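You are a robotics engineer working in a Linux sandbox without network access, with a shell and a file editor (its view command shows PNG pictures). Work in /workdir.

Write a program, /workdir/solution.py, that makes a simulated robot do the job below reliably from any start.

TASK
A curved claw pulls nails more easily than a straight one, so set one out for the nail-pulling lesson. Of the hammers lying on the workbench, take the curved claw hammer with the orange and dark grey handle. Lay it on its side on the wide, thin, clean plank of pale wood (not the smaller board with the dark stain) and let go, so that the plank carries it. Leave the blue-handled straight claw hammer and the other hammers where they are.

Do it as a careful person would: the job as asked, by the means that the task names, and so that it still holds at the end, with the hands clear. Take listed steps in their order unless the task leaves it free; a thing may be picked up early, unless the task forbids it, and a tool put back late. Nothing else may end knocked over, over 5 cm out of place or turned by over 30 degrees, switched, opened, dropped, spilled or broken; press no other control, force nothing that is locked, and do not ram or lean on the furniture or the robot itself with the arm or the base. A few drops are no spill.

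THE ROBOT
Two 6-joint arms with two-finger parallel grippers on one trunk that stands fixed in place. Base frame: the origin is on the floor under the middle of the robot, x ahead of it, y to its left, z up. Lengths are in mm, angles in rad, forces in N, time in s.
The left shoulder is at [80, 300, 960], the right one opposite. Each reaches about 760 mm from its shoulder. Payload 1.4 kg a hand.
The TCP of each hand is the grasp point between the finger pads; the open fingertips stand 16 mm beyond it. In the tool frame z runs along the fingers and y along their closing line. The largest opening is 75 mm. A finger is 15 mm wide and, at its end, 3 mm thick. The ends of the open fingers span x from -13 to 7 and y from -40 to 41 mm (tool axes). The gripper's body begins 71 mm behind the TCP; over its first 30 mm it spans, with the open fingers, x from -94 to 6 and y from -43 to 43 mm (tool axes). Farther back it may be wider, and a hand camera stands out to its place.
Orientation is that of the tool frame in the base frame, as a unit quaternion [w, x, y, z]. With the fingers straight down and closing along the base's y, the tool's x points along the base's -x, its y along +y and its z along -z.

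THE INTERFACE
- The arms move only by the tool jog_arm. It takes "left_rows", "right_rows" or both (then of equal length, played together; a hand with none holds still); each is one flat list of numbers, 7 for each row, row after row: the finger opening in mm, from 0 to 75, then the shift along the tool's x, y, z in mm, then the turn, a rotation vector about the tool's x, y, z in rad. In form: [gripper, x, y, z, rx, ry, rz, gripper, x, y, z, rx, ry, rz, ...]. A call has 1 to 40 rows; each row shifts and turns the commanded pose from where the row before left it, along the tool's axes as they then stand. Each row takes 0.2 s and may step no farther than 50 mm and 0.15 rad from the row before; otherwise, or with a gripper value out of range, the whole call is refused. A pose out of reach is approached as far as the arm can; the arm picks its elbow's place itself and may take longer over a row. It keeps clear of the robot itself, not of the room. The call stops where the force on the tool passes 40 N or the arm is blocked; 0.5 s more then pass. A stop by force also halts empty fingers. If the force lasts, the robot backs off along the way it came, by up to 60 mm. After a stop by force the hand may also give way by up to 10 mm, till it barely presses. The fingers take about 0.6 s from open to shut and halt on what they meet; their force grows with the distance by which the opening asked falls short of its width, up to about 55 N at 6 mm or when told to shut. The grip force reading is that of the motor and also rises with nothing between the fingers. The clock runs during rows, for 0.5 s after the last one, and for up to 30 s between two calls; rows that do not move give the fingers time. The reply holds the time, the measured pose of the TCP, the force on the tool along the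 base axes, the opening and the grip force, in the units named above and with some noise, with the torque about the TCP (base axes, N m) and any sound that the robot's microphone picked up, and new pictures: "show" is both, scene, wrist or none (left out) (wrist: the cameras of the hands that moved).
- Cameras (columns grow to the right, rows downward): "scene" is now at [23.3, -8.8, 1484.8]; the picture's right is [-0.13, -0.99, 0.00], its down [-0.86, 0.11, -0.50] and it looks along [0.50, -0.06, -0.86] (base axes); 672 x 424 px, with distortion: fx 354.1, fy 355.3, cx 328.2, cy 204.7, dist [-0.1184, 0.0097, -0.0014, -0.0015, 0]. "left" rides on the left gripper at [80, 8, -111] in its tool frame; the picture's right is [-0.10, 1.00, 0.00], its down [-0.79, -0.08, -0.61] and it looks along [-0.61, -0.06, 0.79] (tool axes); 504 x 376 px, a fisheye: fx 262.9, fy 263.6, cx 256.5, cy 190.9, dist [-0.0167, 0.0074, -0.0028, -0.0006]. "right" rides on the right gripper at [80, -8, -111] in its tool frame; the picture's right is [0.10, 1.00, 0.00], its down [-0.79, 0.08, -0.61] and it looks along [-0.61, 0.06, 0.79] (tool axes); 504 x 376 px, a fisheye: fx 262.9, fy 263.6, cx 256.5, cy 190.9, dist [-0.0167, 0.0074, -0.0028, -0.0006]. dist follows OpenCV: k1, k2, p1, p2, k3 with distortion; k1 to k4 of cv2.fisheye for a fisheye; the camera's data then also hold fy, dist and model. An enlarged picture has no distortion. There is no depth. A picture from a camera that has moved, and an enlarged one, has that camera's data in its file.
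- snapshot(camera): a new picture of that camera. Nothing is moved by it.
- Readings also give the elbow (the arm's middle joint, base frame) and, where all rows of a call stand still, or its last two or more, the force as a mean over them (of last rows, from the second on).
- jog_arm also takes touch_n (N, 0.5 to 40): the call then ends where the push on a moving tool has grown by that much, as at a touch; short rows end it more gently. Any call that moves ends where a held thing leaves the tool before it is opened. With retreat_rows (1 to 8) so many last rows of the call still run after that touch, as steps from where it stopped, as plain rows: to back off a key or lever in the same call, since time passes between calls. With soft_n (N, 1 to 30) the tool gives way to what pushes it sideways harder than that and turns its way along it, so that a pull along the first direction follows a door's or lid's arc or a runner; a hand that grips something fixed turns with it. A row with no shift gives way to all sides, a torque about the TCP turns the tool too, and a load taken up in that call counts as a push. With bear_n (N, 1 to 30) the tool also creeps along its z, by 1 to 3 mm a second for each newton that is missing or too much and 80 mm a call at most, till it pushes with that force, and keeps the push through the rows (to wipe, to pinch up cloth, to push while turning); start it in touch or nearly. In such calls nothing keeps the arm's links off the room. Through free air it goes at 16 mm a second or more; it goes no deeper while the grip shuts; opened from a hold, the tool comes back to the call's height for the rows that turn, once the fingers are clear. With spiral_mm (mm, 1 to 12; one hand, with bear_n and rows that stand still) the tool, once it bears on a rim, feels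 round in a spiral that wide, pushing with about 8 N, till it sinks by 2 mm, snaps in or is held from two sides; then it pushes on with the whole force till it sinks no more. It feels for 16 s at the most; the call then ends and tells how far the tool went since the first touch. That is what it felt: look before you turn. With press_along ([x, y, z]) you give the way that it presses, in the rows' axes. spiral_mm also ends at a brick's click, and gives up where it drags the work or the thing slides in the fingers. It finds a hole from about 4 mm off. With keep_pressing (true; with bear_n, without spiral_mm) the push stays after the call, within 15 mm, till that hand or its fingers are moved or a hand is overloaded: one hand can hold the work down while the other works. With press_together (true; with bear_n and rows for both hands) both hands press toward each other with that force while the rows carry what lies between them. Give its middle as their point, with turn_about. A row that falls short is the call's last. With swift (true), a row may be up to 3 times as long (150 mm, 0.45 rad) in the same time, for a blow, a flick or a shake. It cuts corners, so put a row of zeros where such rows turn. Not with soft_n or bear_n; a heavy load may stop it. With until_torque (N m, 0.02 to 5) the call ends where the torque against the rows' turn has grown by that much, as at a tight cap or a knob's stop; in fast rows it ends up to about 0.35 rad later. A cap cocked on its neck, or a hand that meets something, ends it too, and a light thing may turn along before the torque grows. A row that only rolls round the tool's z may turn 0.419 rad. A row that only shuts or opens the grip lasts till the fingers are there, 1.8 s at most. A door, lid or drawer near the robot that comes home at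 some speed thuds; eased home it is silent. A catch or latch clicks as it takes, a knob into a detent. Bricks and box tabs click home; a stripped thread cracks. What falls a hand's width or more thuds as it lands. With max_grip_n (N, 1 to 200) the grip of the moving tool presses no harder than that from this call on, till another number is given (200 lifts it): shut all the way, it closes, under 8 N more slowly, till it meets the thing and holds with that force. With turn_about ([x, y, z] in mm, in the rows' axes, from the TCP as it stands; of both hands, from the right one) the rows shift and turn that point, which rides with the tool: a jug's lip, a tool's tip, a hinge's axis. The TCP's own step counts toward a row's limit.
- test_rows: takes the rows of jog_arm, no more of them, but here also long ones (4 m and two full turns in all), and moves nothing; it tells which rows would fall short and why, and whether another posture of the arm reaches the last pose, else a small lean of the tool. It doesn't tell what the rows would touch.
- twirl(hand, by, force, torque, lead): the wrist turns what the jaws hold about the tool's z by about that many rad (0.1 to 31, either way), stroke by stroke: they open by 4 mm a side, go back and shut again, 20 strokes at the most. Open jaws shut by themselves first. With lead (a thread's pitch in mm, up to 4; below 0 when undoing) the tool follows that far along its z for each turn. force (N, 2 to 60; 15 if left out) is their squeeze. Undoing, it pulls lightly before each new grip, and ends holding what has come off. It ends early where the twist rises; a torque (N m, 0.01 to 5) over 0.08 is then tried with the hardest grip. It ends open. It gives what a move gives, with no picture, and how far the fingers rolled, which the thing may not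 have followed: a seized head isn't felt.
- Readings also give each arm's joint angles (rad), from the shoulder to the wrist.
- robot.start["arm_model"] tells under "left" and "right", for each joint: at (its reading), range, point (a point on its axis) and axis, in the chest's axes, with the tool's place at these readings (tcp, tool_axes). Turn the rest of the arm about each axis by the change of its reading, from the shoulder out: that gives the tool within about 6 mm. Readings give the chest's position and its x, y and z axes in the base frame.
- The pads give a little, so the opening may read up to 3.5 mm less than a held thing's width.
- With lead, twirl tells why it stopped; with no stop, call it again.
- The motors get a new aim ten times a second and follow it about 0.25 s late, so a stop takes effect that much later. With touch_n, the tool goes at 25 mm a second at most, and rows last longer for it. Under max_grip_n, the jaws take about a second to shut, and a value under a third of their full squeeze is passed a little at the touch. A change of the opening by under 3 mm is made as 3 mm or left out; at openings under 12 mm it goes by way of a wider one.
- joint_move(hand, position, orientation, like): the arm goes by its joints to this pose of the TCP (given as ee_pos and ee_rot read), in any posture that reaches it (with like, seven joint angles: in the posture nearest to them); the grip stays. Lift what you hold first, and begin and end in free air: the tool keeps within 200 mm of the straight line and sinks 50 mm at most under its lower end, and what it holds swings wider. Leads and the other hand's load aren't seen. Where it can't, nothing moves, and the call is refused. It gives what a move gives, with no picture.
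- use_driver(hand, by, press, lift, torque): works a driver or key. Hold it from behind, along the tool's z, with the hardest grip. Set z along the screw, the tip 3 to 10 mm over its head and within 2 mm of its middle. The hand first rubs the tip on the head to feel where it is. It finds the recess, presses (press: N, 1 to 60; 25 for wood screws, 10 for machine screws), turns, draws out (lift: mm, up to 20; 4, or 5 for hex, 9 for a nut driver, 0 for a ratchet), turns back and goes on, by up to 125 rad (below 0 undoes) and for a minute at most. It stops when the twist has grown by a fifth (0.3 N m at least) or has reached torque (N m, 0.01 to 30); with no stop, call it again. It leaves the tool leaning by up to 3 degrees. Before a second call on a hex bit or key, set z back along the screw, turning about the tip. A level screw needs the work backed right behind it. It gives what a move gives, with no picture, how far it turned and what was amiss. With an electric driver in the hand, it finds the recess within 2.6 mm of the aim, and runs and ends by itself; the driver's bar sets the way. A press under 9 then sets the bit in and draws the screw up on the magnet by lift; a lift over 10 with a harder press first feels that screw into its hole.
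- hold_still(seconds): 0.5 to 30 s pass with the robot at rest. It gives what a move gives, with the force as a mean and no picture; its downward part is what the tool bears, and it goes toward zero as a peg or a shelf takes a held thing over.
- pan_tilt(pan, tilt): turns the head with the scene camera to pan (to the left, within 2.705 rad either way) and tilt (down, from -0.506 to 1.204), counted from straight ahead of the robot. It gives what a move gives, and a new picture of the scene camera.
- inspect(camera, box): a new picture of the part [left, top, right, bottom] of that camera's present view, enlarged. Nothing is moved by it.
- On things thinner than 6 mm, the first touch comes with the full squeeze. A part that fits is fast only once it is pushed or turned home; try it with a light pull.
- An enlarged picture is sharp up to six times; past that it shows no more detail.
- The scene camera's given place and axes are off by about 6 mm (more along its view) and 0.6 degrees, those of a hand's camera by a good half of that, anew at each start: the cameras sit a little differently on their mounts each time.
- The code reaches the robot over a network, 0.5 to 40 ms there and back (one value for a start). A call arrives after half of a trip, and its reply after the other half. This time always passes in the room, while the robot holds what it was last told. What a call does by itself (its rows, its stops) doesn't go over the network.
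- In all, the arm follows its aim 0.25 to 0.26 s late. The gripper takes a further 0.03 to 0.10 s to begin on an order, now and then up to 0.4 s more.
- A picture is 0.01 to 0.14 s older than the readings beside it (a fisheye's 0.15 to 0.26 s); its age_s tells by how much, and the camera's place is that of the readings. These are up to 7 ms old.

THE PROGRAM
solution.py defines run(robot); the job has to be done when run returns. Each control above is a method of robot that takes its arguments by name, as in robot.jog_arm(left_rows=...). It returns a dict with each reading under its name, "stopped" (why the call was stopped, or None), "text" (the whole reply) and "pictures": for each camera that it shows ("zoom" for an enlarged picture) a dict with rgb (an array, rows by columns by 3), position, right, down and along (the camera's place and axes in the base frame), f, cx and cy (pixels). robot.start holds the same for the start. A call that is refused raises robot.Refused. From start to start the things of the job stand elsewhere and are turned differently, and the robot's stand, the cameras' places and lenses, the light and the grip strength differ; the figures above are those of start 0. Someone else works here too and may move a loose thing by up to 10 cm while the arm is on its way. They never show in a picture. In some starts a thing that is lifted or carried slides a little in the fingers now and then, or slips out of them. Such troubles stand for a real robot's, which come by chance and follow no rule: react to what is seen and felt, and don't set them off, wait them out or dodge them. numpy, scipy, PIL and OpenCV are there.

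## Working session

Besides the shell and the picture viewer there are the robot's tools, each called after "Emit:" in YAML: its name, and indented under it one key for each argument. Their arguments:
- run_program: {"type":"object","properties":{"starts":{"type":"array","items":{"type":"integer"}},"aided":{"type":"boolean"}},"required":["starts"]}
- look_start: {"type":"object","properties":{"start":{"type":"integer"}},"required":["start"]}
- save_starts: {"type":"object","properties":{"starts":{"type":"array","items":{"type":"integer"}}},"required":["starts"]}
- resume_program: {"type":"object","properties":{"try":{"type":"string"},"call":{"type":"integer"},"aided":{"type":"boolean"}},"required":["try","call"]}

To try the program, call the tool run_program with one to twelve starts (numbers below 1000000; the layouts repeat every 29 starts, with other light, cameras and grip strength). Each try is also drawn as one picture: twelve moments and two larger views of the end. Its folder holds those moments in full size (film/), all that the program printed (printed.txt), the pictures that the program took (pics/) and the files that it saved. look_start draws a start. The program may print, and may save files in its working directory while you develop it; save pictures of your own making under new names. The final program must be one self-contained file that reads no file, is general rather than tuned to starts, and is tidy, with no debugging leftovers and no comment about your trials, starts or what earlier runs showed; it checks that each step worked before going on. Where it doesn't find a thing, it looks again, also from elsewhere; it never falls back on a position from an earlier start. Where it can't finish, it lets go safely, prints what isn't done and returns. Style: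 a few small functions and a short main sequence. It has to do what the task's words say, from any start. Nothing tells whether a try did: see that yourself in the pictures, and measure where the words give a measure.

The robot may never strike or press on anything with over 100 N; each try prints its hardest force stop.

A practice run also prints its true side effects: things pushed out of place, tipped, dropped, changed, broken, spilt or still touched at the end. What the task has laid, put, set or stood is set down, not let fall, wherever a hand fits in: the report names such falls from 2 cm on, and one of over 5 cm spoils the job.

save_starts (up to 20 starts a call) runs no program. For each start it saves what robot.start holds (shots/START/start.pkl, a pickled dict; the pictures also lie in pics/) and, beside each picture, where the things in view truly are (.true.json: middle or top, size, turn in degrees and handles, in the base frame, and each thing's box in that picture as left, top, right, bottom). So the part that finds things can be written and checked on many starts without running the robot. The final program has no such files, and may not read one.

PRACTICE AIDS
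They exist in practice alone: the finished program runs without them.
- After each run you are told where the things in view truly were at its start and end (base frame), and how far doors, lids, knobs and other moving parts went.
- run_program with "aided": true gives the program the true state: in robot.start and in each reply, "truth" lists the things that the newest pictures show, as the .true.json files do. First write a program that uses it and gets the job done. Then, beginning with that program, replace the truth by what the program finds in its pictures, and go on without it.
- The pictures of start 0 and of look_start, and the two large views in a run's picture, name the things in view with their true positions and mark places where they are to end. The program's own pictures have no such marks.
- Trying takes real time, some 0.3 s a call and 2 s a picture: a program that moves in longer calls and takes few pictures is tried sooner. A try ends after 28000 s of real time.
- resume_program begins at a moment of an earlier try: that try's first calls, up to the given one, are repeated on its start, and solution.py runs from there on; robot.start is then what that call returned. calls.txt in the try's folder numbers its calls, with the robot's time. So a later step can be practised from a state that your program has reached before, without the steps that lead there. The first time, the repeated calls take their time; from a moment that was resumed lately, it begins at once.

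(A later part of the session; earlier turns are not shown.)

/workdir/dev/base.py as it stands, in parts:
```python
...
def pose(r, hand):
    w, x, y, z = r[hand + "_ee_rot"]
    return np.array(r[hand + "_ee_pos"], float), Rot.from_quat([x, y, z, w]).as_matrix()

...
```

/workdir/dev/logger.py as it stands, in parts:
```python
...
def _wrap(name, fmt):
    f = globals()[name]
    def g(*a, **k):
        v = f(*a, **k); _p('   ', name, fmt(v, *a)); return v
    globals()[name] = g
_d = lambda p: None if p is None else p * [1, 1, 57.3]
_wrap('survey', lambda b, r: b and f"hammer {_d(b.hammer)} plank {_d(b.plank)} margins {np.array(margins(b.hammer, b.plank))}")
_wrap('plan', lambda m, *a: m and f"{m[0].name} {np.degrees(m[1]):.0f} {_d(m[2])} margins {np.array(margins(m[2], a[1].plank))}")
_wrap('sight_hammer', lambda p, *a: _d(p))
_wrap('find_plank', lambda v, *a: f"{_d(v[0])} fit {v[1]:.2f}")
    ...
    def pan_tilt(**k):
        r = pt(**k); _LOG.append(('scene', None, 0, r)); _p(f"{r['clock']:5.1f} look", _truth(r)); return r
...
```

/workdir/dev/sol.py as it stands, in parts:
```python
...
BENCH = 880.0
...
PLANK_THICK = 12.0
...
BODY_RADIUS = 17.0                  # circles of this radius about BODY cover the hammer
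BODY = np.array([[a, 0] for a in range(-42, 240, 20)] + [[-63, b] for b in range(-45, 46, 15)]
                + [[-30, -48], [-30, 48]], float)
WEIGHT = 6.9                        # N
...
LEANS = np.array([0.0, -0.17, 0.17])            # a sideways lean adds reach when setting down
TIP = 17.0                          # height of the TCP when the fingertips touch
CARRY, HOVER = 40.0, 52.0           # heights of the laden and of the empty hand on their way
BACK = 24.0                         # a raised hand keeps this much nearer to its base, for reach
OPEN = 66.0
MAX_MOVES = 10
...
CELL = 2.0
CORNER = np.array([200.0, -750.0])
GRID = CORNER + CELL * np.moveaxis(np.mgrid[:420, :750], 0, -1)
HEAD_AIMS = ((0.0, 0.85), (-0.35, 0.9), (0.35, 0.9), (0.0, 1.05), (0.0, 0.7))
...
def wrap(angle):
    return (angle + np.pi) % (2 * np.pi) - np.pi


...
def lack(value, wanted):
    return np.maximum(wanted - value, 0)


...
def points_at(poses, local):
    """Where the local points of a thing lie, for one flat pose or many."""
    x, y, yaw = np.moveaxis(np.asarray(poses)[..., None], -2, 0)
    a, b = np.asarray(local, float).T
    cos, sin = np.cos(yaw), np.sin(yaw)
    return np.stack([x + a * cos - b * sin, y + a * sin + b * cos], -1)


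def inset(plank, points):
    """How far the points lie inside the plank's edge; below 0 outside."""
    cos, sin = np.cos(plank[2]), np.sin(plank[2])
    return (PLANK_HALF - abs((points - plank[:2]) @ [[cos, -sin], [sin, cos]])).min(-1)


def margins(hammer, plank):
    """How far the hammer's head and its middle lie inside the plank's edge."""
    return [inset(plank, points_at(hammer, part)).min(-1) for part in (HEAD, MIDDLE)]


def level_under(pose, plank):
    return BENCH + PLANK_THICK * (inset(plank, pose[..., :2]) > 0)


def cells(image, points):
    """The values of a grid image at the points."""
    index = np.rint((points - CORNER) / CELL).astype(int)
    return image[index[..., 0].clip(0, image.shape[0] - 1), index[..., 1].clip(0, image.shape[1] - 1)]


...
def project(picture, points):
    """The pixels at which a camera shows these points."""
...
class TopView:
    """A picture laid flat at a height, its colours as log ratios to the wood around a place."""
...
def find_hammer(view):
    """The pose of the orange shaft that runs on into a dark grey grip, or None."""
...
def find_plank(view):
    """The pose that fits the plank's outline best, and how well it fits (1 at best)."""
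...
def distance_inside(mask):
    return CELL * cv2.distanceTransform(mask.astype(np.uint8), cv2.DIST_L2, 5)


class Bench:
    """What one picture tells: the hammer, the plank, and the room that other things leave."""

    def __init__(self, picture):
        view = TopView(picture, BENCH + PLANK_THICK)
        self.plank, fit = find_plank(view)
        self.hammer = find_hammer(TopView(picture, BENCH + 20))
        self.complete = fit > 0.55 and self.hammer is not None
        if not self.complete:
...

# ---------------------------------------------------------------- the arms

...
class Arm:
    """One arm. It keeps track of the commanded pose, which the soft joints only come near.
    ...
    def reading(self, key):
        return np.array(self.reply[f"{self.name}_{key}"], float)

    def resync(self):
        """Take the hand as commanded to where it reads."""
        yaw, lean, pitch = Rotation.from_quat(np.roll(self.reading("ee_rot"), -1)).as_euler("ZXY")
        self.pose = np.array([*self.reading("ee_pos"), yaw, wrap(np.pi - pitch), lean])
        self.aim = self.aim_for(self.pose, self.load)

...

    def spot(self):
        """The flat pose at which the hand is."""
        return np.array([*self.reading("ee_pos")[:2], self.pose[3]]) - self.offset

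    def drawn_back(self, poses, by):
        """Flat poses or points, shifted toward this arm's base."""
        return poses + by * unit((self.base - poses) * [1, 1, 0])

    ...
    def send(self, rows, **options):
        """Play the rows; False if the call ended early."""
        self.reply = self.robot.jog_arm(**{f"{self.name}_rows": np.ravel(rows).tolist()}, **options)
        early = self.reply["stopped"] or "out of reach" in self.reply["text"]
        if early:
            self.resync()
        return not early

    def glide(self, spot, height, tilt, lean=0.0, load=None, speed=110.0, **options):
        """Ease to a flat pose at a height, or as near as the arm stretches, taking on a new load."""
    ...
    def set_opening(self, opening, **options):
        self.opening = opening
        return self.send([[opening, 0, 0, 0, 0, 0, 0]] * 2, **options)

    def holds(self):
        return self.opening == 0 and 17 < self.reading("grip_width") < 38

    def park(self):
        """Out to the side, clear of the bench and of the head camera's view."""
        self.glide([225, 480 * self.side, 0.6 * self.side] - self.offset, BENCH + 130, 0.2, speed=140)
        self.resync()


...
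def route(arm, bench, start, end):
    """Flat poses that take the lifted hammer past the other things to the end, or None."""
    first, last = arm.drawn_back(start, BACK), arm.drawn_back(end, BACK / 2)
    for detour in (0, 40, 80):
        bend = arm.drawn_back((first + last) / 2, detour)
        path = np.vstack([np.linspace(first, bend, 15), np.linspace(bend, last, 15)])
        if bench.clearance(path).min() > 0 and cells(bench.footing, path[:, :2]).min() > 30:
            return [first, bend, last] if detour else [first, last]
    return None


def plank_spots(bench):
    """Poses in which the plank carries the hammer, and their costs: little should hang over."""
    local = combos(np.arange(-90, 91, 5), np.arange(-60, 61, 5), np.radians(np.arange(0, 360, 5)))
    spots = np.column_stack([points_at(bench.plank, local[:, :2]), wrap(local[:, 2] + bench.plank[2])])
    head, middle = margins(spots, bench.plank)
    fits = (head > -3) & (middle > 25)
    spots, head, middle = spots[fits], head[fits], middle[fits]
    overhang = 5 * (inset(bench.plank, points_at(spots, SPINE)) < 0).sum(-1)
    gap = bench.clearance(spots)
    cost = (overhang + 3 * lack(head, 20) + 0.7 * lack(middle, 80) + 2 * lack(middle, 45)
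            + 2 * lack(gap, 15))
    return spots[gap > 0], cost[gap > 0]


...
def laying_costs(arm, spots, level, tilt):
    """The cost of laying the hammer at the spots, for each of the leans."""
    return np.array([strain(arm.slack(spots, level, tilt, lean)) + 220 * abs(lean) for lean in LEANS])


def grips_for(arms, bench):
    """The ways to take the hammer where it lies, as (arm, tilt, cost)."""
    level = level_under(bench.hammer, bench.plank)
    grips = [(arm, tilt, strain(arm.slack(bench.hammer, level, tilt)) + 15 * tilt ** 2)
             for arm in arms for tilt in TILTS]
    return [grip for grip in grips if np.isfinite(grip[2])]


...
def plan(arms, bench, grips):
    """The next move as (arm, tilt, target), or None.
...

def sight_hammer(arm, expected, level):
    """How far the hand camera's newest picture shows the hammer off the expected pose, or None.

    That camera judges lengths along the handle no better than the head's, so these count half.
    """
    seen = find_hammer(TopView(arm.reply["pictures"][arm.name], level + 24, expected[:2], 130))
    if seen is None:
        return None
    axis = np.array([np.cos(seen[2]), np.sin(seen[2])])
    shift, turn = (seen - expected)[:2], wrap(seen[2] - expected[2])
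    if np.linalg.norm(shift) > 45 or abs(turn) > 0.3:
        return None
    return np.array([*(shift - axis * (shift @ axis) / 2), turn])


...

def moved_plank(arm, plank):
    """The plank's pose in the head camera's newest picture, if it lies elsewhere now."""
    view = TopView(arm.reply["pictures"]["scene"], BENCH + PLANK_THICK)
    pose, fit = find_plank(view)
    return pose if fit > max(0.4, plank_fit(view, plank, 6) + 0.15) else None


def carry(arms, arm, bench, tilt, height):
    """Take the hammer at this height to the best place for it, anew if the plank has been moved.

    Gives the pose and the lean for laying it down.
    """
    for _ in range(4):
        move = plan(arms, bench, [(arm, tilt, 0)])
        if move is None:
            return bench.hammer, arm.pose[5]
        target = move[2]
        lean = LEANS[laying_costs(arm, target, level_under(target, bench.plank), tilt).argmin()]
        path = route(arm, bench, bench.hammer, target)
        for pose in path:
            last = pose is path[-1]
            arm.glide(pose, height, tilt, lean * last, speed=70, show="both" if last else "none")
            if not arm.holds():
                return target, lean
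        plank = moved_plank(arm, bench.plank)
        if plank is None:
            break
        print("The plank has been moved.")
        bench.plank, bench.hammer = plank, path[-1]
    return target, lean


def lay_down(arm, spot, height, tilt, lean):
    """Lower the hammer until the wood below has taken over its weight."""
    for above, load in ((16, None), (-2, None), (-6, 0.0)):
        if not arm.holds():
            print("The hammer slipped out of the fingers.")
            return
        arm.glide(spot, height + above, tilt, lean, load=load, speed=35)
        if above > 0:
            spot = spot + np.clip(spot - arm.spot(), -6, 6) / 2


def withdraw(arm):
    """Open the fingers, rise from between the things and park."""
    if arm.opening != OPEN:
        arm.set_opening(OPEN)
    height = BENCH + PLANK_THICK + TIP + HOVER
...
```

View /workdir/dev/m.jpg

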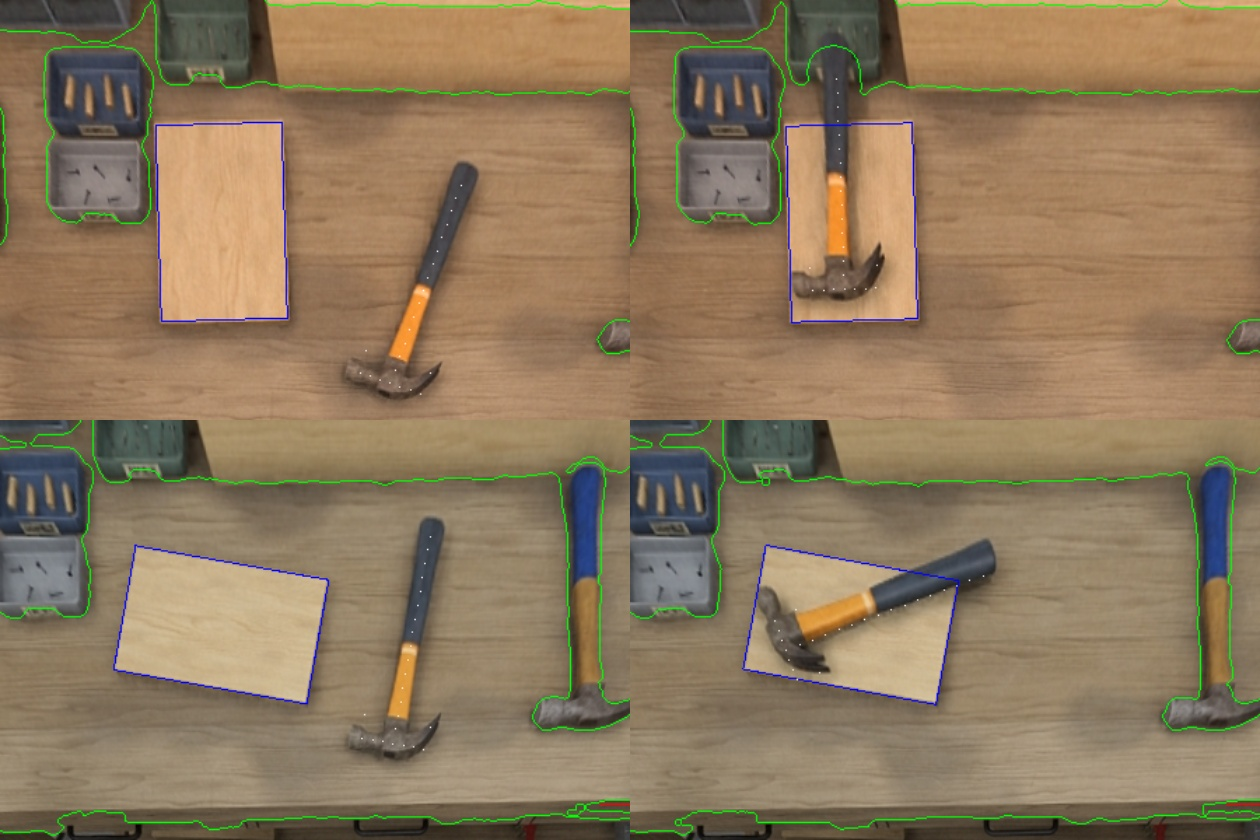

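```bash
cd /workdir; cp dev/sol.py dev/sol_v2.py; python3 - <<'E'
s=open('dev/sol.py').read()
def rep(a,b):
    global s
    assert s.count(a)==1,(s.count(a),a)
    s=s.replace(a,b)
a=s.index('class Bench:'); b=s.index('# ---------------------------------------------------------------- the arms')
s=s[:a]+'''def cover_of(hammer):
    """The cells that the hammer hides or shades."""
    distances = np.linalg.norm(GRID[:, :, None] - points_at(hammer, BODY), axis=-1)
    return distances.min(-1) < BODY_RADIUS + 22


def bare_wood(view, ours):
    """The cells of free bench, with ours among them. Pale labels and narrow gaps don't count."""
    red, yellow = (cv2.blur(layer, (5, 5)) for layer in (view.red, view.yellow))
    bare = view.seen & (abs(red) < 0.09) & (yellow > -0.11) & (yellow < 0.055) & (view.light > -0.5)
    bare = cv2.medianBlur((bare | ours).astype(np.uint8), 7)
    return (cv2.morphologyEx(bare, cv2.MORPH_OPEN, np.ones((35, 35), np.uint8)) > 0) | ours


class Bench:
    """What a picture tells: the hammer, the plank, and the room that other things leave.

    What the hammer hides is taken from the earlier look, if there is one.
    """

    def __init__(self, picture, earlier=None):
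        view = TopView(picture, BENCH + PLANK_THICK)
        self.plank, fit = find_plank(view)
        self.hammer = find_hammer(TopView(picture, BENCH + 20))
        self.complete = fit > 0.55 and self.hammer is not None
        if not self.complete:
            return
        hidden = cover_of(self.hammer)
        if level_under(self.hammer, self.plank) > BENCH:
            raised = find_hammer(TopView(picture, BENCH + PLANK_THICK + 20))
            self.hammer = self.hammer if raised is None else raised
        free = bare_wood(view, hidden | (inset(self.plank, GRID) > -12))
        labels = cv2.connectedComponents(free.astype(np.uint8))[1]
        self.top = labels == cells(labels, self.plank[:2])
        if earlier is not None:
            self.top &= earlier.top | ~hidden | (inset(self.plank, GRID) > 0)
        front = GRID[np.argmax(self.top[:, abs(GRID[0, :, 1]) < 350].mean(1) > 0.7), 0, 0]
        self.footing = distance_inside(self.top)
        self.room = distance_inside(self.top | (GRID[..., 0] < front + 20))

    def clearance(self, poses):
        """The gap between a hammer at these poses and all other things but the plank."""
        return cells(self.room, points_at(poses, BODY)).min(-1) - BODY_RADIUS

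    def carries_hammer(self):
        head, middle = margins(self.hammer, self.plank)
        return head > -20 and middle > 14 and self.clearance(self.hammer) > -6


def survey(robot, earlier):
    """Look over the bench, with the head aimed elsewhere until hammer and plank both show."""
    for pan, tilt in HEAD_AIMS:
        bench = Bench(robot.pan_tilt(pan=pan, tilt=tilt)["pictures"]["scene"], earlier)
        if bench.complete:
            return bench
    return None


'''+s[b:]
rep('''        if early:
            self.resync()
''','''        if early:
            self.load *= self.holds()
            self.resync()
''')
rep('''    cost = (overhang + 3 * lack(head, 20) + 0.7 * lack(middle, 80) + 2 * lack(middle, 45)
            + 2 * lack(gap, 15))''','''    cost = (overhang + 3 * lack(head, 20) + 0.7 * lack(middle, 80) + 2 * lack(middle, 45)
            + 5 * lack(gap, 18))''')
a=s.index('def sight_hammer'); b=s.index('def moved_plank')
s=s[:a]+'''def line_up(arm, picture, hammer, level, trust):
    """Set the arm's offset by its camera's picture; False if that shows no hammer near there.

    Lengths along the handle depend on the level of the wood; they count by the trust in it.
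    """
    seen = find_hammer(TopView(picture, level + 24, hammer[:2], 130))
    if seen is None:
        return False
    axis = np.array([np.cos(seen[2]), np.sin(seen[2])])
    shift, turn = (seen - hammer)[:2], wrap(seen[2] - hammer[2])
    if np.linalg.norm(shift) > 50 or abs(turn) > 0.3:
        return False
    arm.offset = np.array([*(shift - (1 - trust) * (shift @ axis) * axis), turn])
    return True


def take(arm, bench, tilt):
    """Grip the hammer at its balance point, the fingertips just off the wood. True if it's held."""
    hammer, level = bench.hammer, level_under(bench.hammer, bench.plank)
    arm.offset = np.zeros(3)
    for back, height in ((BACK, HOVER), (BACK / 3, 33)):
        arm.glide(arm.drawn_back(hammer, back), level + TIP + height, tilt, show="wrist")
        picture = arm.reply["pictures"][arm.name]
        if not line_up(arm, picture, hammer, level, 0.5):
            print("The hammer isn't where it was seen.")
            return False
    arm.glide(hammer, level + TIP + 22, tilt)
    arm.glide(hammer, level + TIP - 24, tilt, speed=35)
    contact = arm.height()
    if contact > level + TIP + 18:
        print("The fingers came down on something.")
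        return False
    line_up(arm, picture, hammer, contact - TIP, 1.0)
    for rise in range(-8, 14, 3):
        arm.glide(hammer, contact + rise, tilt, speed=50)
        if arm.height() > contact + 2:
            break
    arm.set_opening(0)
    if not arm.holds():
        print("The fingers missed the handle.")
    return arm.holds()


'''+s[b:]
rep('''    def spot(self):
''','''    def height(self):
        return self.reading("ee_pos")[2]

    def spot(self):
''')
a=s.index('def carry('); 
s=s[:a]+'''def carry(arms, arm, bench, tilt, height):
    """Take the hammer at this height to the best place for it, anew if the plank has been moved.

    Gives the pose for laying it down: where it is, if it can't go on.
    """
    for _ in range(4):
        move = plan(arms, bench, [(arm, tilt, 0)]) if arm.holds() else None
        if move is None:
            break
        target = move[2]
        lean = LEANS[laying_costs(arm, target, level_under(target, bench.plank), tilt).argmin()]
        *way, last = route(arm, bench, bench.hammer, target)
        if not (all(arm.glide(pose, height, tilt, speed=70) for pose in way)
                and arm.glide(last, height, tilt, lean, speed=70, show="scene")):
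            break
        plank = moved_plank(arm, bench.plank)
        if plank is None:
            return target
        print("The plank has been moved.")
        bench.plank, bench.hammer = plank, last
    return arm.spot()


def lay_down(arm, spot, height):
    """Lower the hammer until the wood has taken over its weight. True if it was held till then."""
    for above, load in ((16, None), (-4, None), (-14, 0.0)):
        if arm.holds():
            arm.glide(spot, height + above, *arm.pose[4:], load=load, speed=35)
            if above > 0:
                spot = spot + np.clip(spot - arm.spot(), -6, 6) / 2
    if not arm.holds():
        print("The hammer slipped out of the fingers.")
    return arm.holds()


def withdraw(arm):
    """Open the fingers, rise from between the things and park."""
    if arm.opening != OPEN:
        arm.set_opening(OPEN)
    height = BENCH + PLANK_THICK + TIP + HOVER
    arm.glide(arm.drawn_back(arm.spot(), BACK), height, *arm.pose[4:], load=0.0, speed=60)
    arm.park()


def move_hammer(arms, bench, arm, tilt):
    """One pick and place, after which the hand is empty and parked. True if all went well."""
    laid = take(arm, bench, tilt)
    if laid:
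        above_wood = arm.height() - level_under(bench.hammer, bench.plank)
        arm.glide(bench.hammer, arm.height() + 6, tilt, load=WEIGHT, speed=50)
        spot = carry(arms, arm, bench, tilt, BENCH + above_wood + CARRY)
        laid = lay_down(arm, spot, level_under(spot, bench.plank) + above_wood)
    withdraw(arm)
    return laid


def run(robot):
    arms = [Arm(robot, "left", 1), Arm(robot, "right", -1)]
    for arm in arms:
        arm.park()
    bench, laid = None, False
    for moves_left in range(MAX_MOVES, -1, -1):
        bench = survey(robot, bench)
        if bench is None:
            print("Not done: the hammer or the plank can't be found.")
            return
        if laid and bench.carries_hammer():
            break
        move = plan(arms, bench, grips_for(arms, bench))
        if move is None or not moves_left:
            break
        laid = move_hammer(arms, bench, *move[:2])
    print("Done: the hammer lies on the plank." if bench.carries_hammer()
          else "Not done: the hammer can't be brought onto the plank.")
'''
open('dev/sol.py','w').write(s)
s=open('dev/logger.py').read()
s=s.replace("_wrap('sight_hammer', lambda p, *a: _d(p))","_wrap('line_up', lambda ok, arm, pic, h, lev, t: f'{ok} {_d(arm.offset)} level {lev:.1f}')")
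s=s.replace("lambda b, r: b and f\"hammer {_d(b.hammer)} plank {_d(b.plank)} margins {np.array(margins(b.hammer, b.plank))}\"","lambda b, *r: b and f\"hammer {_d(b.hammer)} plank {_d(b.plank)} margins {np.array(margins(b.hammer, b.plank))} gap {b.clearance(b.hammer):.0f}\"")
s=s.replace("margins {np.array(margins(m[2], a[1].plank))}\")","margins {np.array(margins(m[2], a[1].plank))} gap {a[1].clearance(m[2]):.0f}\")")
open('dev/logger.py','w').write(s)
E
cat > dev/tmap.py <<'E'
import sys,pickle,time; sys.path.insert(0,'dev')
from sol import *
ims=[]
for a in sys.argv[1:]:
    run,k=a.split(':')
    L=pickle.load(open(f'runs/{run}/log.pkl','rb')); b=None
    for pic in [r['pictures']['scene'] for n,w,l,r in L if n=='scene'][:int(k)+1]:
        t=time.time(); b=Bench(pic,b)
    print(a,round(time.time()-t,1),np.round(margins(b.hammer,b.plank)),b.clearance(b.hammer),b.carries_hammer())
    px=project(pic,np.dstack([GRID,np.full(GRID.shape[:2],892)])).astype(np.float32)
    im=cv2.remap(pic['rgb'],px,None,1)[...,::-1].copy()
    im[(b.room>0)&(b.room<2.5)]=(0,0,255); im[(b.footing>0)&(b.footing<2.5)]=(0,255,0)
    im[abs(inset(b.plank,GRID))<1]=(255,0,0)
    for p in points_at(b.hammer,BODY): im[tuple(np.rint((p-CORNER)/CELL).astype(int))]=(255,255,255)
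    ims.append(im[::-1,::-1][60:380,110:-140])
while len(ims)%3: ims.append(ims[-1]*0)
cv2.imwrite('dev/m.jpg',np.vstack([np.hstack(ims[k:k+3]) for k in range(0,len(ims),3)]))
E
python3 dev/tmap.py 010_start11:0 010_start11:1 010_start11:2 010_start1:0 010_start1:2 010_start26:3 010_start9:0 010_start4:1 010_start2:2
```

```text
010_start11:0 1.0 [-383. -327.] 21.768993 False
010_start11:1 0.9 [-216. -198.] 115.0 False
010_start11:2 0.6 [17. 76.] -17.0 False
010_start1:0 0.8 [-252. -167.] 22.156593 False
010_start1:2 0.7 [-15.  65.] 70.15039 True
010_start26:3 0.6 [ 7. 56.] 13.0 True
010_start9:0 0.6 [-260. -165.] 21.756596 False
010_start4:1 0.6 [-198.  -56.] 52.93799 False
010_start2:2 0.6 [-7. 67.] 183.0 True
```

View /workdir/dev/m.jpg

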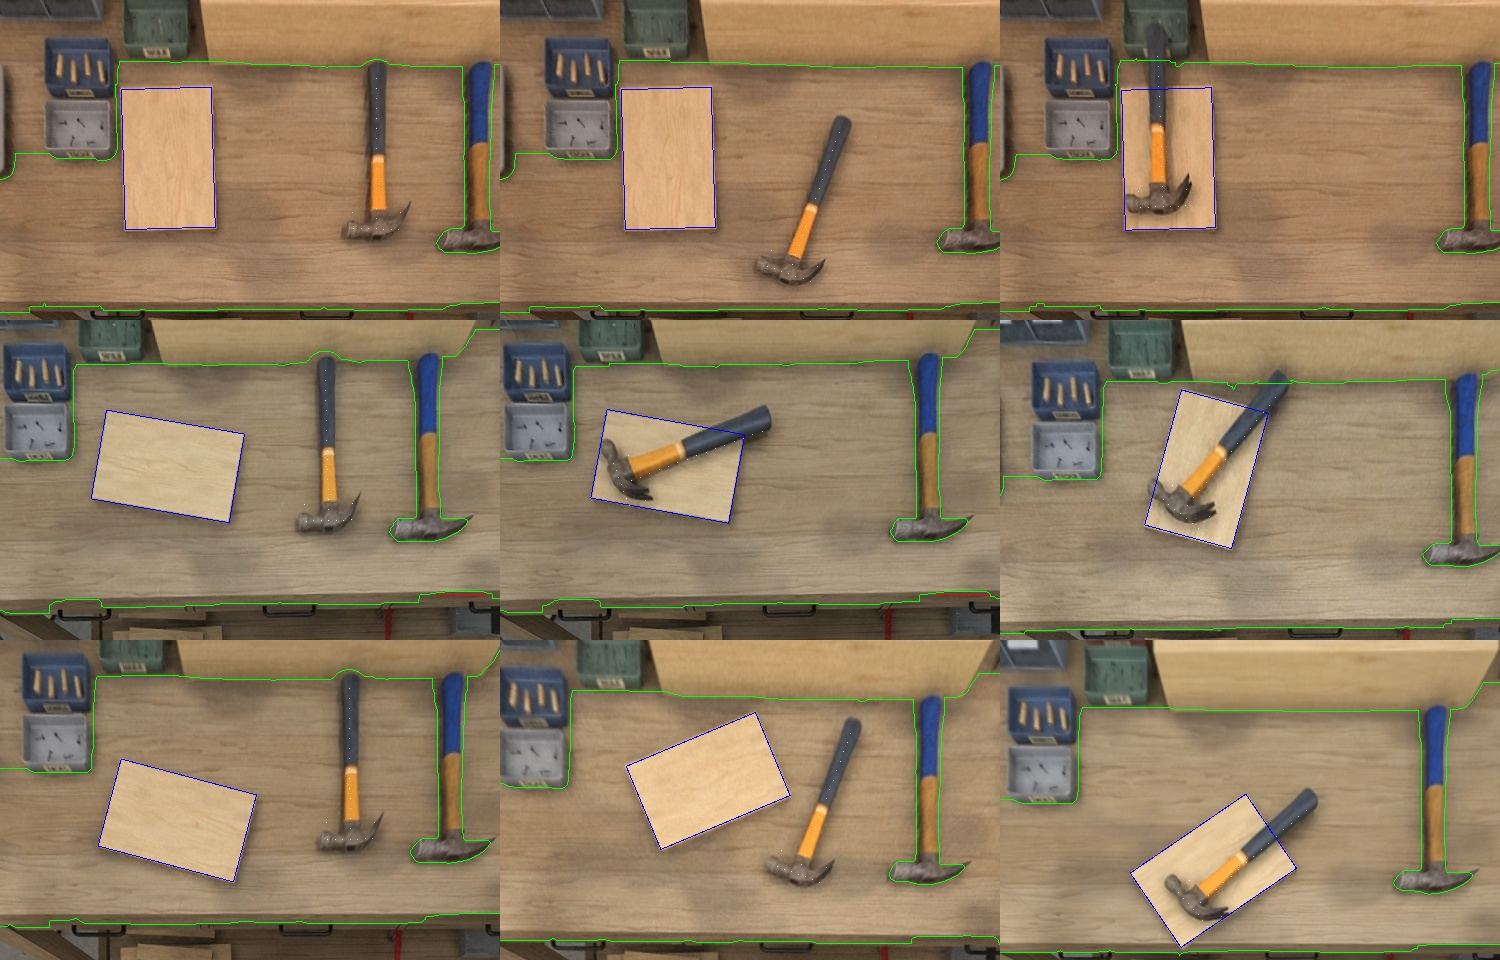

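```bash
cd /workdir; python3 - <<'E'
s=open('dev/sol.py').read()
def rep(a,b):
    global s
    assert s.count(a)==1,(s.count(a),a)
    s=s.replace(a,b)
rep('''        if bench.clearance(path).min() > 0 and cells(bench.footing, path[:, :2]).min() > 30:
''','''        clear = (bench.clearance(path) > 0) & (cells(bench.footing, path[:, :2]) > 30)
        if clear[min(clear.argmax(), 8):].all():
''')
rep('''    """Flat poses that take the lifted hammer past the other things to the end, or None."""
''','''    """Flat poses that get the lifted hammer clear of other things and past them to the end, or None."""
''')
open('dev/sol.py','w').write(s)
E
python3 dev/tplan.py; cat dev/sol.py dev/logger.py > solution.py
```

```text
0  | r t24 [520. -75. -30.] r2 | l t41 [624.  91. -44.] r2 over 70 margins [17. 80.] dev -10 gap 21 lean 0.0 slack 32 0.5s
1  | r t30 [520. -60. -10.] r2 | l t41 [636. 215. -71.] r2 over 65 margins [-0. 52.] dev 30 gap 71 lean 0.17 slack 7 0.5s
2  | r t18 [ 445. -120.  -10.] r2 | l t36 [448. 147. -56.] r2 over 70 margins [20. 85.] dev 0 gap 183 lean 0.0 slack 142 0.5s
3  | r t30 [408. 115.  55.] r2 over 70 margins [20. 85.] dev 0 gap 70 lean 0.0 slack 39 0.2s
4  | r t18 [ 490. -105.  -20.] r2 | l t41 [596. 145. -67.] r2 over 70 margins [20. 80.] dev 0 gap 75 lean 0.0 slack 49 0.4s
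5  | r t30 [489.  49.  17.] r2 over 70 margins [20. 85.] dev 0 gap 49 lean 0.0 slack 35 0.2s
6  | r t30 [472.  57.   9.] r2 over 70 margins [20. 80.] dev 0 gap 107 lean 0.0 slack 41 0.2s
7  | r t24 [441.  64.  48.] r2 over 70 margins [20. 80.] dev 0 gap 21 lean 0.0 slack 26 0.2s
8  | r t41 [556.  32.  69.] r2 over 70 margins [17. 80.] dev -10 gap 57 lean 0.0 slack 30 0.2s
9  | r t41 [531. 118.  75.] r2 over 65 margins [15. 75.] dev 0 gap 39 lean -0.17 slack 1 0.2s
10  | r t18 [460. -30. -20.] r2 | l t24 [411. 175. -13.] r2 over 70 margins [20. 85.] dev 0 gap 123 lean 0.0 slack 106 0.5s
11  | r t12 [460. -30. -20.] r2 | l t24 [561. 176. -38.] r2 over 115 margins [-0. 35.] dev -40 gap 17 lean 0.0 slack 44 0.4s
12  | r t36 [445. 110.   6.] r2 over 70 margins [20. 90.] dev 0 gap 83 lean 0.0 slack 42 0.2s
13  | r t24 [422.  67.   2.] r2 over 70 margins [20. 85.] dev 0 gap 55 lean 0.0 slack 45 0.2s
14  | r t30 [442.  91.  14.] r2 over 70 margins [20. 85.] dev 0 gap 91 lean 0.0 slack 40 0.2s
15  | r t12 [ 460. -120.  -20.] r2 | l t36 [489.  74. -26.] r2 over 70 margins [20. 85.] dev -0 gap 61 lean 0.0 slack 110 0.5s
16  | r t41 [517.  82.  65.] r2 over 70 margins [20. 85.] dev 0 gap 63 lean 0.0 slack 36 0.2s
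17  | r t41 [533.  12.  82.] r2 over 70 margins [17. 80.] dev -10 gap 97 lean 0.0 slack 44 0.2s
18  | r t36 [464.  97.  55.] r2 over 70 margins [20. 80.] dev -0 gap 19 lean 0.0 slack 44 0.2s
19  | r t24 [460.  27.  80.] r2 over 70 margins [20. 80.] dev 0 gap 99 lean 0.0 slack 44 0.2s
20  | r t41 [464.  89. -12.] r2 over 70 margins [17. 80.] dev 10 gap 119 lean 0.0 slack 38 0.2s
21  | r t36 [456. 113.  14.] r2 over 70 margins [20. 85.] dev 0 gap 79 lean 0.0 slack 38 0.2s
22  | r t12 [460. -90. -10.] r2 | l t36 [534. 179. -71.] r2 over 70 margins [20. 80.] dev 0 gap 67 lean 0.0 slack 89 0.5s
23  | r t24 [454.  16.  95.] r2 over 70 margins [20. 80.] dev 0 gap 102 lean 0.0 slack 50 0.2s
24  | r t36 [510.  40.  75.] r2 over 70 margins [20. 85.] dev 0 gap 61 lean 0.0 slack 43 0.2s
25  | r t12 [ 460. -120.  -50.] r2 | l t36 [533.  93. -38.] r2 over 70 margins [20. 85.] dev 0 gap 45 lean 0.0 slack 89 0.5s
26  | r t12 [460. -60. -10.] r2 | l t30 [567. 142. -41.] r2 over 45 margins [-1. 59.] dev -25 gap 19 lean 0.0 slack 53 0.4s
27  | r t24 [484.  -2.  38.] r2 over 70 margins [20. 85.] dev 0 gap 117 lean 0.0 slack 33 0.2s
28  | r t41 [485. 129.  26.] r2 over 70 margins [20. 90.] dev 0 gap 67 lean 0.0 slack 31 0.2s
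```

Emit:
run_program:
  starts: [1,2,4,11,26,10]
  aided: true

```text
start 1: the program ran to its end; ended at 102 s after 36 calls; force stops 0; side effects: none; picture: runs/011_start1/film.png
truly, at the start (base frame, mm): orange curved claw hammer middle [667.0, -131.0, 894.0], turned -90.0 degrees; thin plank middle [636.0, 190.0, 886.0], turned -101.0 degrees; blue straight claw hammer middle [656.0, -334.0, 895.0], turned -90.0 degrees; gripping tool drawer middle [629.0, 440.0, 746.0], slid to 0.0 (shut 0.0, open 360.0); measuring tool drawer middle [629.0, -60.0, 746.0], slid to 0.0 (shut 0.0, open 360.0); tack tray middle [710.0, 450.0, 891.0], turned -90.0 degrees; finishing tool drawer middle [629.0, -560.0, 746.0], slid to 0.0 (shut 0.0, open 360.0)
truly, at the end (base frame, mm): orange curved claw hammer middle [642.0, 166.0, 906.0], turned -166.0 degrees; thin plank middle [636.0, 190.0, 886.0], turned -101.0 degrees; blue straight claw hammer middle [656.0, -334.0, 895.0], turned -90.0 degrees; oil dish middle [545.0, -765.0, 894.0], turned -90.0 degrees
truly, parts that move: gripping tool drawer slides from 0 (shut) to 360 (open) mm: 0 at the start, 0 to 0 on the way, 0 at the end; measuring tool drawer slides from 0 (shut) to 360 (open) mm: 0 at the start, 0 to 0 on the way, 0 at the end; finishing tool drawer slides from 0 (shut) to 360 (open) mm: 0 at the start, 0 to 0 on the way, 0 at the end; bench scale tare button slides from 0 (shut) to 2 (open) mm: -0 at the start, -0 to -0 on the way, -0 at the end
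Not done: the hammer can't be brought onto the plank.

start 2: the program ran to its end; ended at 99 s after 37 calls; force stops 0; side effects: none; picture: runs/011_start2/film.png
truly, at the start (base frame, mm): orange curved claw hammer middle [617.0, -131.0, 894.0], turned -90.0 degrees; thin plank middle [469.0, 107.0, 886.0], turned 124.0 degrees; blue straight claw hammer middle [606.0, -334.0, 895.0], turned -90.0 degrees; gripping tool drawer middle [579.0, 440.0, 746.0], slid to 0.0 (shut 0.0, open 360.0); tack tray middle [660.0, 450.0, 891.0], turned -90.0 degrees; measuring tool drawer middle [579.0, -60.0, 746.0], slid to 0.0 (shut 0.0, open 360.0); finishing tool drawer middle [579.0, -560.0, 746.0], slid to 0.0 (shut 0.0, open 360.0); bench scale tare button middle [594.0, 625.0, 899.0], slid to -0.0 (shut 0.0, open 2.0)
truly, at the end (base frame, mm): orange curved claw hammer middle [496.0, 78.0, 905.0], turned -145.0 degrees; thin plank middle [469.0, 107.0, 886.0], turned 125.0 degrees; blue straight claw hammer middle [606.0, -334.0, 895.0], turned -90.0 degrees; oil dish middle [495.0, -765.0, 894.0], turned -90.0 degrees; bench scale tare button middle [594.0, 625.0, 899.0], slid to -0.0 (shut 0.0, open 2.0); sanding block middle [405.0, -860.0, 895.0], turned -78.0 degrees; gripping tool drawer middle [579.0, 440.0, 746.0], slid to 0.0 (shut 0.0, open 360.0)
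truly, parts that move: gripping tool drawer slides from 0 (shut) to 360 (open) mm: 0 at the start, 0 to 0 on the way, 0 at the end; measuring tool drawer slides from 0 (shut) to 360 (open) mm: 0 at the start, 0 to 0 on the way, 0 at the end; finishing tool drawer slides from 0 (shut) to 360 (open) mm: 0 at the start, 0 to 0 on the way, 0 at the end; bench scale tare button slides from 0 (shut) to 2 (open) mm: -0 at the start, -0 to -0 on the way, -0 at the end
Done: the hammer lies on the plank.

start 4: the program ran to its end; ended at 104 s after 40 calls; force stops 0; side effects: none; picture: runs/011_start4/film.png
truly, at the start (base frame, mm): orange curved claw hammer middle [617.0, -131.0, 894.0], turned -90.0 degrees; thin plank middle [623.0, 107.0, 886.0], turned 113.0 degrees; blue straight claw hammer middle [606.0, -334.0, 895.0], turned -90.0 degrees; gripping tool drawer middle [579.0, 440.0, 746.0], slid to 0.0 (shut 0.0, open 360.0); tack tray middle [660.0, 450.0, 891.0], turned -90.0 degrees; measuring tool drawer middle [579.0, -60.0, 746.0], slid to 0.0 (shut 0.0, open 360.0); finishing tool drawer middle [579.0, -560.0, 746.0], slid to 0.0 (shut 0.0, open 360.0); bench scale tare button middle [594.0, 625.0, 899.0], slid to -0.0 (shut 0.0, open 2.0)
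truly, at the end (base frame, mm): orange curved claw hammer middle [627.0, 73.0, 905.0], turned -159.0 degrees; thin plank middle [623.0, 107.0, 886.0], turned 113.0 degrees; blue straight claw hammer middle [606.0, -334.0, 895.0], turned -90.0 degrees; bench scale tare button middle [594.0, 625.0, 899.0], slid to -0.0 (shut 0.0, open 2.0); oil dish middle [495.0, -765.0, 894.0], turned -90.0 degrees; gripping tool drawer middle [579.0, 440.0, 746.0], slid to 0.0 (shut 0.0, open 360.0); sanding block middle [405.0, -860.0, 895.0], turned -78.0 degrees; tack tray middle [660.0, 450.0, 891.0], turned -90.0 degrees
truly, parts that move: gripping tool drawer slides from 0 (shut) to 360 (open) mm: 0 at the start, 0 to 0 on the way, 0 at the end; measuring tool drawer slides from 0 (shut) to 360 (open) mm: 0 at the start, 0 to 0 on the way, 0 at the end; finishing tool drawer slides from 0 (shut) to 360 (open) mm: 0 at the start, 0 to 0 on the way, 0 at the end; bench scale tare button slides from 0 (shut) to 2 (open) mm: -0 at the start, -0 to -0 on the way, -0 at the end
Done: the hammer lies on the plank.

start 11: the program ran to its end; ended at 96 s after 38 calls; force stops 0; side effects: none; picture: runs/011_start11/film.png
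truly, at the start (base frame, mm): orange curved claw hammer middle [617.0, -231.0, 894.0], turned -90.0 degrees; thin plank middle [606.0, 178.0, 886.0], turned 2.0 degrees; blue straight claw hammer middle [606.0, -434.0, 895.0], turned -90.0 degrees; gripping tool drawer middle [579.0, 340.0, 746.0], slid to 0.0 (shut 0.0, open 360.0); measuring tool drawer middle [579.0, -160.0, 746.0], slid to 0.0 (shut 0.0, open 360.0); tack tray middle [660.0, 350.0, 891.0], turned -90.0 degrees; bench scale tare button middle [594.0, 525.0, 899.0], slid to -0.0 (shut 0.0, open 2.0)
truly, at the end (base frame, mm): orange curved claw hammer middle [629.0, 183.0, 905.0], turned -89.0 degrees; thin plank middle [606.0, 178.0, 886.0], turned 2.0 degrees; blue straight claw hammer middle [606.0, -434.0, 895.0], turned -90.0 degrees; bench scale tare button middle [594.0, 525.0, 899.0], slid to -0.0 (shut 0.0, open 2.0)
truly, parts that move: gripping tool drawer slides from 0 (shut) to 360 (open) mm: 0 at the start, 0 to 0 on the way, 0 at the end; measuring tool drawer slides from 0 (shut) to 360 (open) mm: 0 at the start, 0 to 0 on the way, 0 at the end; bench scale tare button slides from 0 (shut) to 2 (open) mm: -0 at the start, -0 to -0 on the way, -0 at the end
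Done: the hammer lies on the plank.

start 26: the program ran to its end; ended at 103 s after 41 calls; force stops 0; side effects: none; picture: runs/011_start26/film.png
truly, at the start (base frame, mm): orange curved claw hammer middle [617.0, -181.0, 894.0], turned -90.0 degrees; thin plank middle [614.0, 123.0, 886.0], turned -16.0 degrees; blue straight claw hammer middle [606.0, -384.0, 895.0], turned -90.0 degrees; gripping tool drawer middle [579.0, 390.0, 746.0], slid to 0.0 (shut 0.0, open 360.0); measuring tool drawer middle [579.0, -110.0, 746.0], slid to 0.0 (shut 0.0, open 360.0); tack tray middle [660.0, 400.0, 891.0], turned -90.0 degrees; bench scale tare button middle [594.0, 575.0, 899.0], slid to -0.0 (shut 0.0, open 2.0); finishing tool drawer middle [579.0, -610.0, 746.0], slid to 0.0 (shut 0.0, open 360.0)
truly, at the end (base frame, mm): orange curved claw hammer middle [646.0, 72.0, 905.0], turned -132.0 degrees; thin plank middle [614.0, 123.0, 886.0], turned -16.0 degrees; blue straight claw hammer middle [606.0, -384.0, 895.0], turned -90.0 degrees; bench scale tare button middle [594.0, 575.0, 899.0], slid to -0.0 (shut 0.0, open 2.0); oil dish middle [495.0, -815.0, 894.0], turned -90.0 degrees; gripping tool drawer middle [579.0, 390.0, 746.0], slid to 0.0 (shut 0.0, open 360.0)
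truly, parts that move: gripping tool drawer slides from 0 (shut) to 360 (open) mm: 0 at the start, 0 to 0 on the way, 0 at the end; measuring tool drawer slides from 0 (shut) to 360 (open) mm: 0 at the start, 0 to 0 on the way, 0 at the end; bench scale tare button slides from 0 (shut) to 2 (open) mm: -0 at the start, -0 to -0 on the way, -0 at the end; finishing tool drawer slides from 0 (shut) to 360 (open) mm: 0 at the start, 0 to 0 on the way, 0 at the end
Done: the hammer lies on the plank.

start 10: the program ran to its end; ended at 125 s after 47 calls; force stops 0; side effects: none; picture: runs/011_start10/film.png
truly, at the start (base frame, mm): orange curved claw hammer middle [617.0, -131.0, 894.0], turned -90.0 degrees; thin plank middle [456.0, 170.0, 886.0], turned -13.0 degrees; blue straight claw hammer middle [606.0, -334.0, 895.0], turned -90.0 degrees; gripping tool drawer middle [579.0, 440.0, 746.0], slid to 0.0 (shut 0.0, open 360.0); tack tray middle [660.0, 450.0, 891.0], turned -90.0 degrees; measuring tool drawer middle [579.0, -60.0, 746.0], slid to 0.0 (shut 0.0, open 360.0); bench scale tare button middle [594.0, 625.0, 899.0], slid to -0.0 (shut 0.0, open 2.0); finishing tool drawer middle [579.0, -560.0, 746.0], slid to 0.0 (shut 0.0, open 360.0)
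truly, at the end (base frame, mm): orange curved claw hammer middle [492.0, 137.0, 905.0], turned -104.0 degrees; thin plank middle [456.0, 170.0, 886.0], turned -13.0 degrees; blue straight claw hammer middle [606.0, -334.0, 895.0], turned -90.0 degrees; oil dish middle [495.0, -765.0, 894.0], turned -90.0 degrees; bench scale tare button middle [594.0, 625.0, 899.0], slid to -0.0 (shut 0.0, open 2.0); gripping tool drawer middle [579.0, 440.0, 746.0], slid to 0.0 (shut 0.0, open 360.0); finishing tool drawer middle [579.0, -560.0, 746.0], slid to 0.0 (shut 0.0, open 360.0); tack tray middle [660.0, 450.0, 891.0], turned -90.0 degrees
truly, parts that move: gripping tool drawer slides from 0 (shut) to 360 (open) mm: 0 at the start, 0 to 0 on the way, 0 at the end; measuring tool drawer slides from 0 (shut) to 360 (open) mm: 0 at the start, 0 to 0 on the way, 0 at the end; bench scale tare button slides from 0 (shut) to 2 (open) mm: -0 at the start, -0 to -0 on the way, -0 at the end; finishing tool drawer slides from 0 (shut) to 360 (open) mm: 0 at the start, 0 to 0 on the way, 0 at the end
The hammer isn't where it was seen.
The hammer isn't where it was seen.
Done: the hammer lies on the plank.
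```

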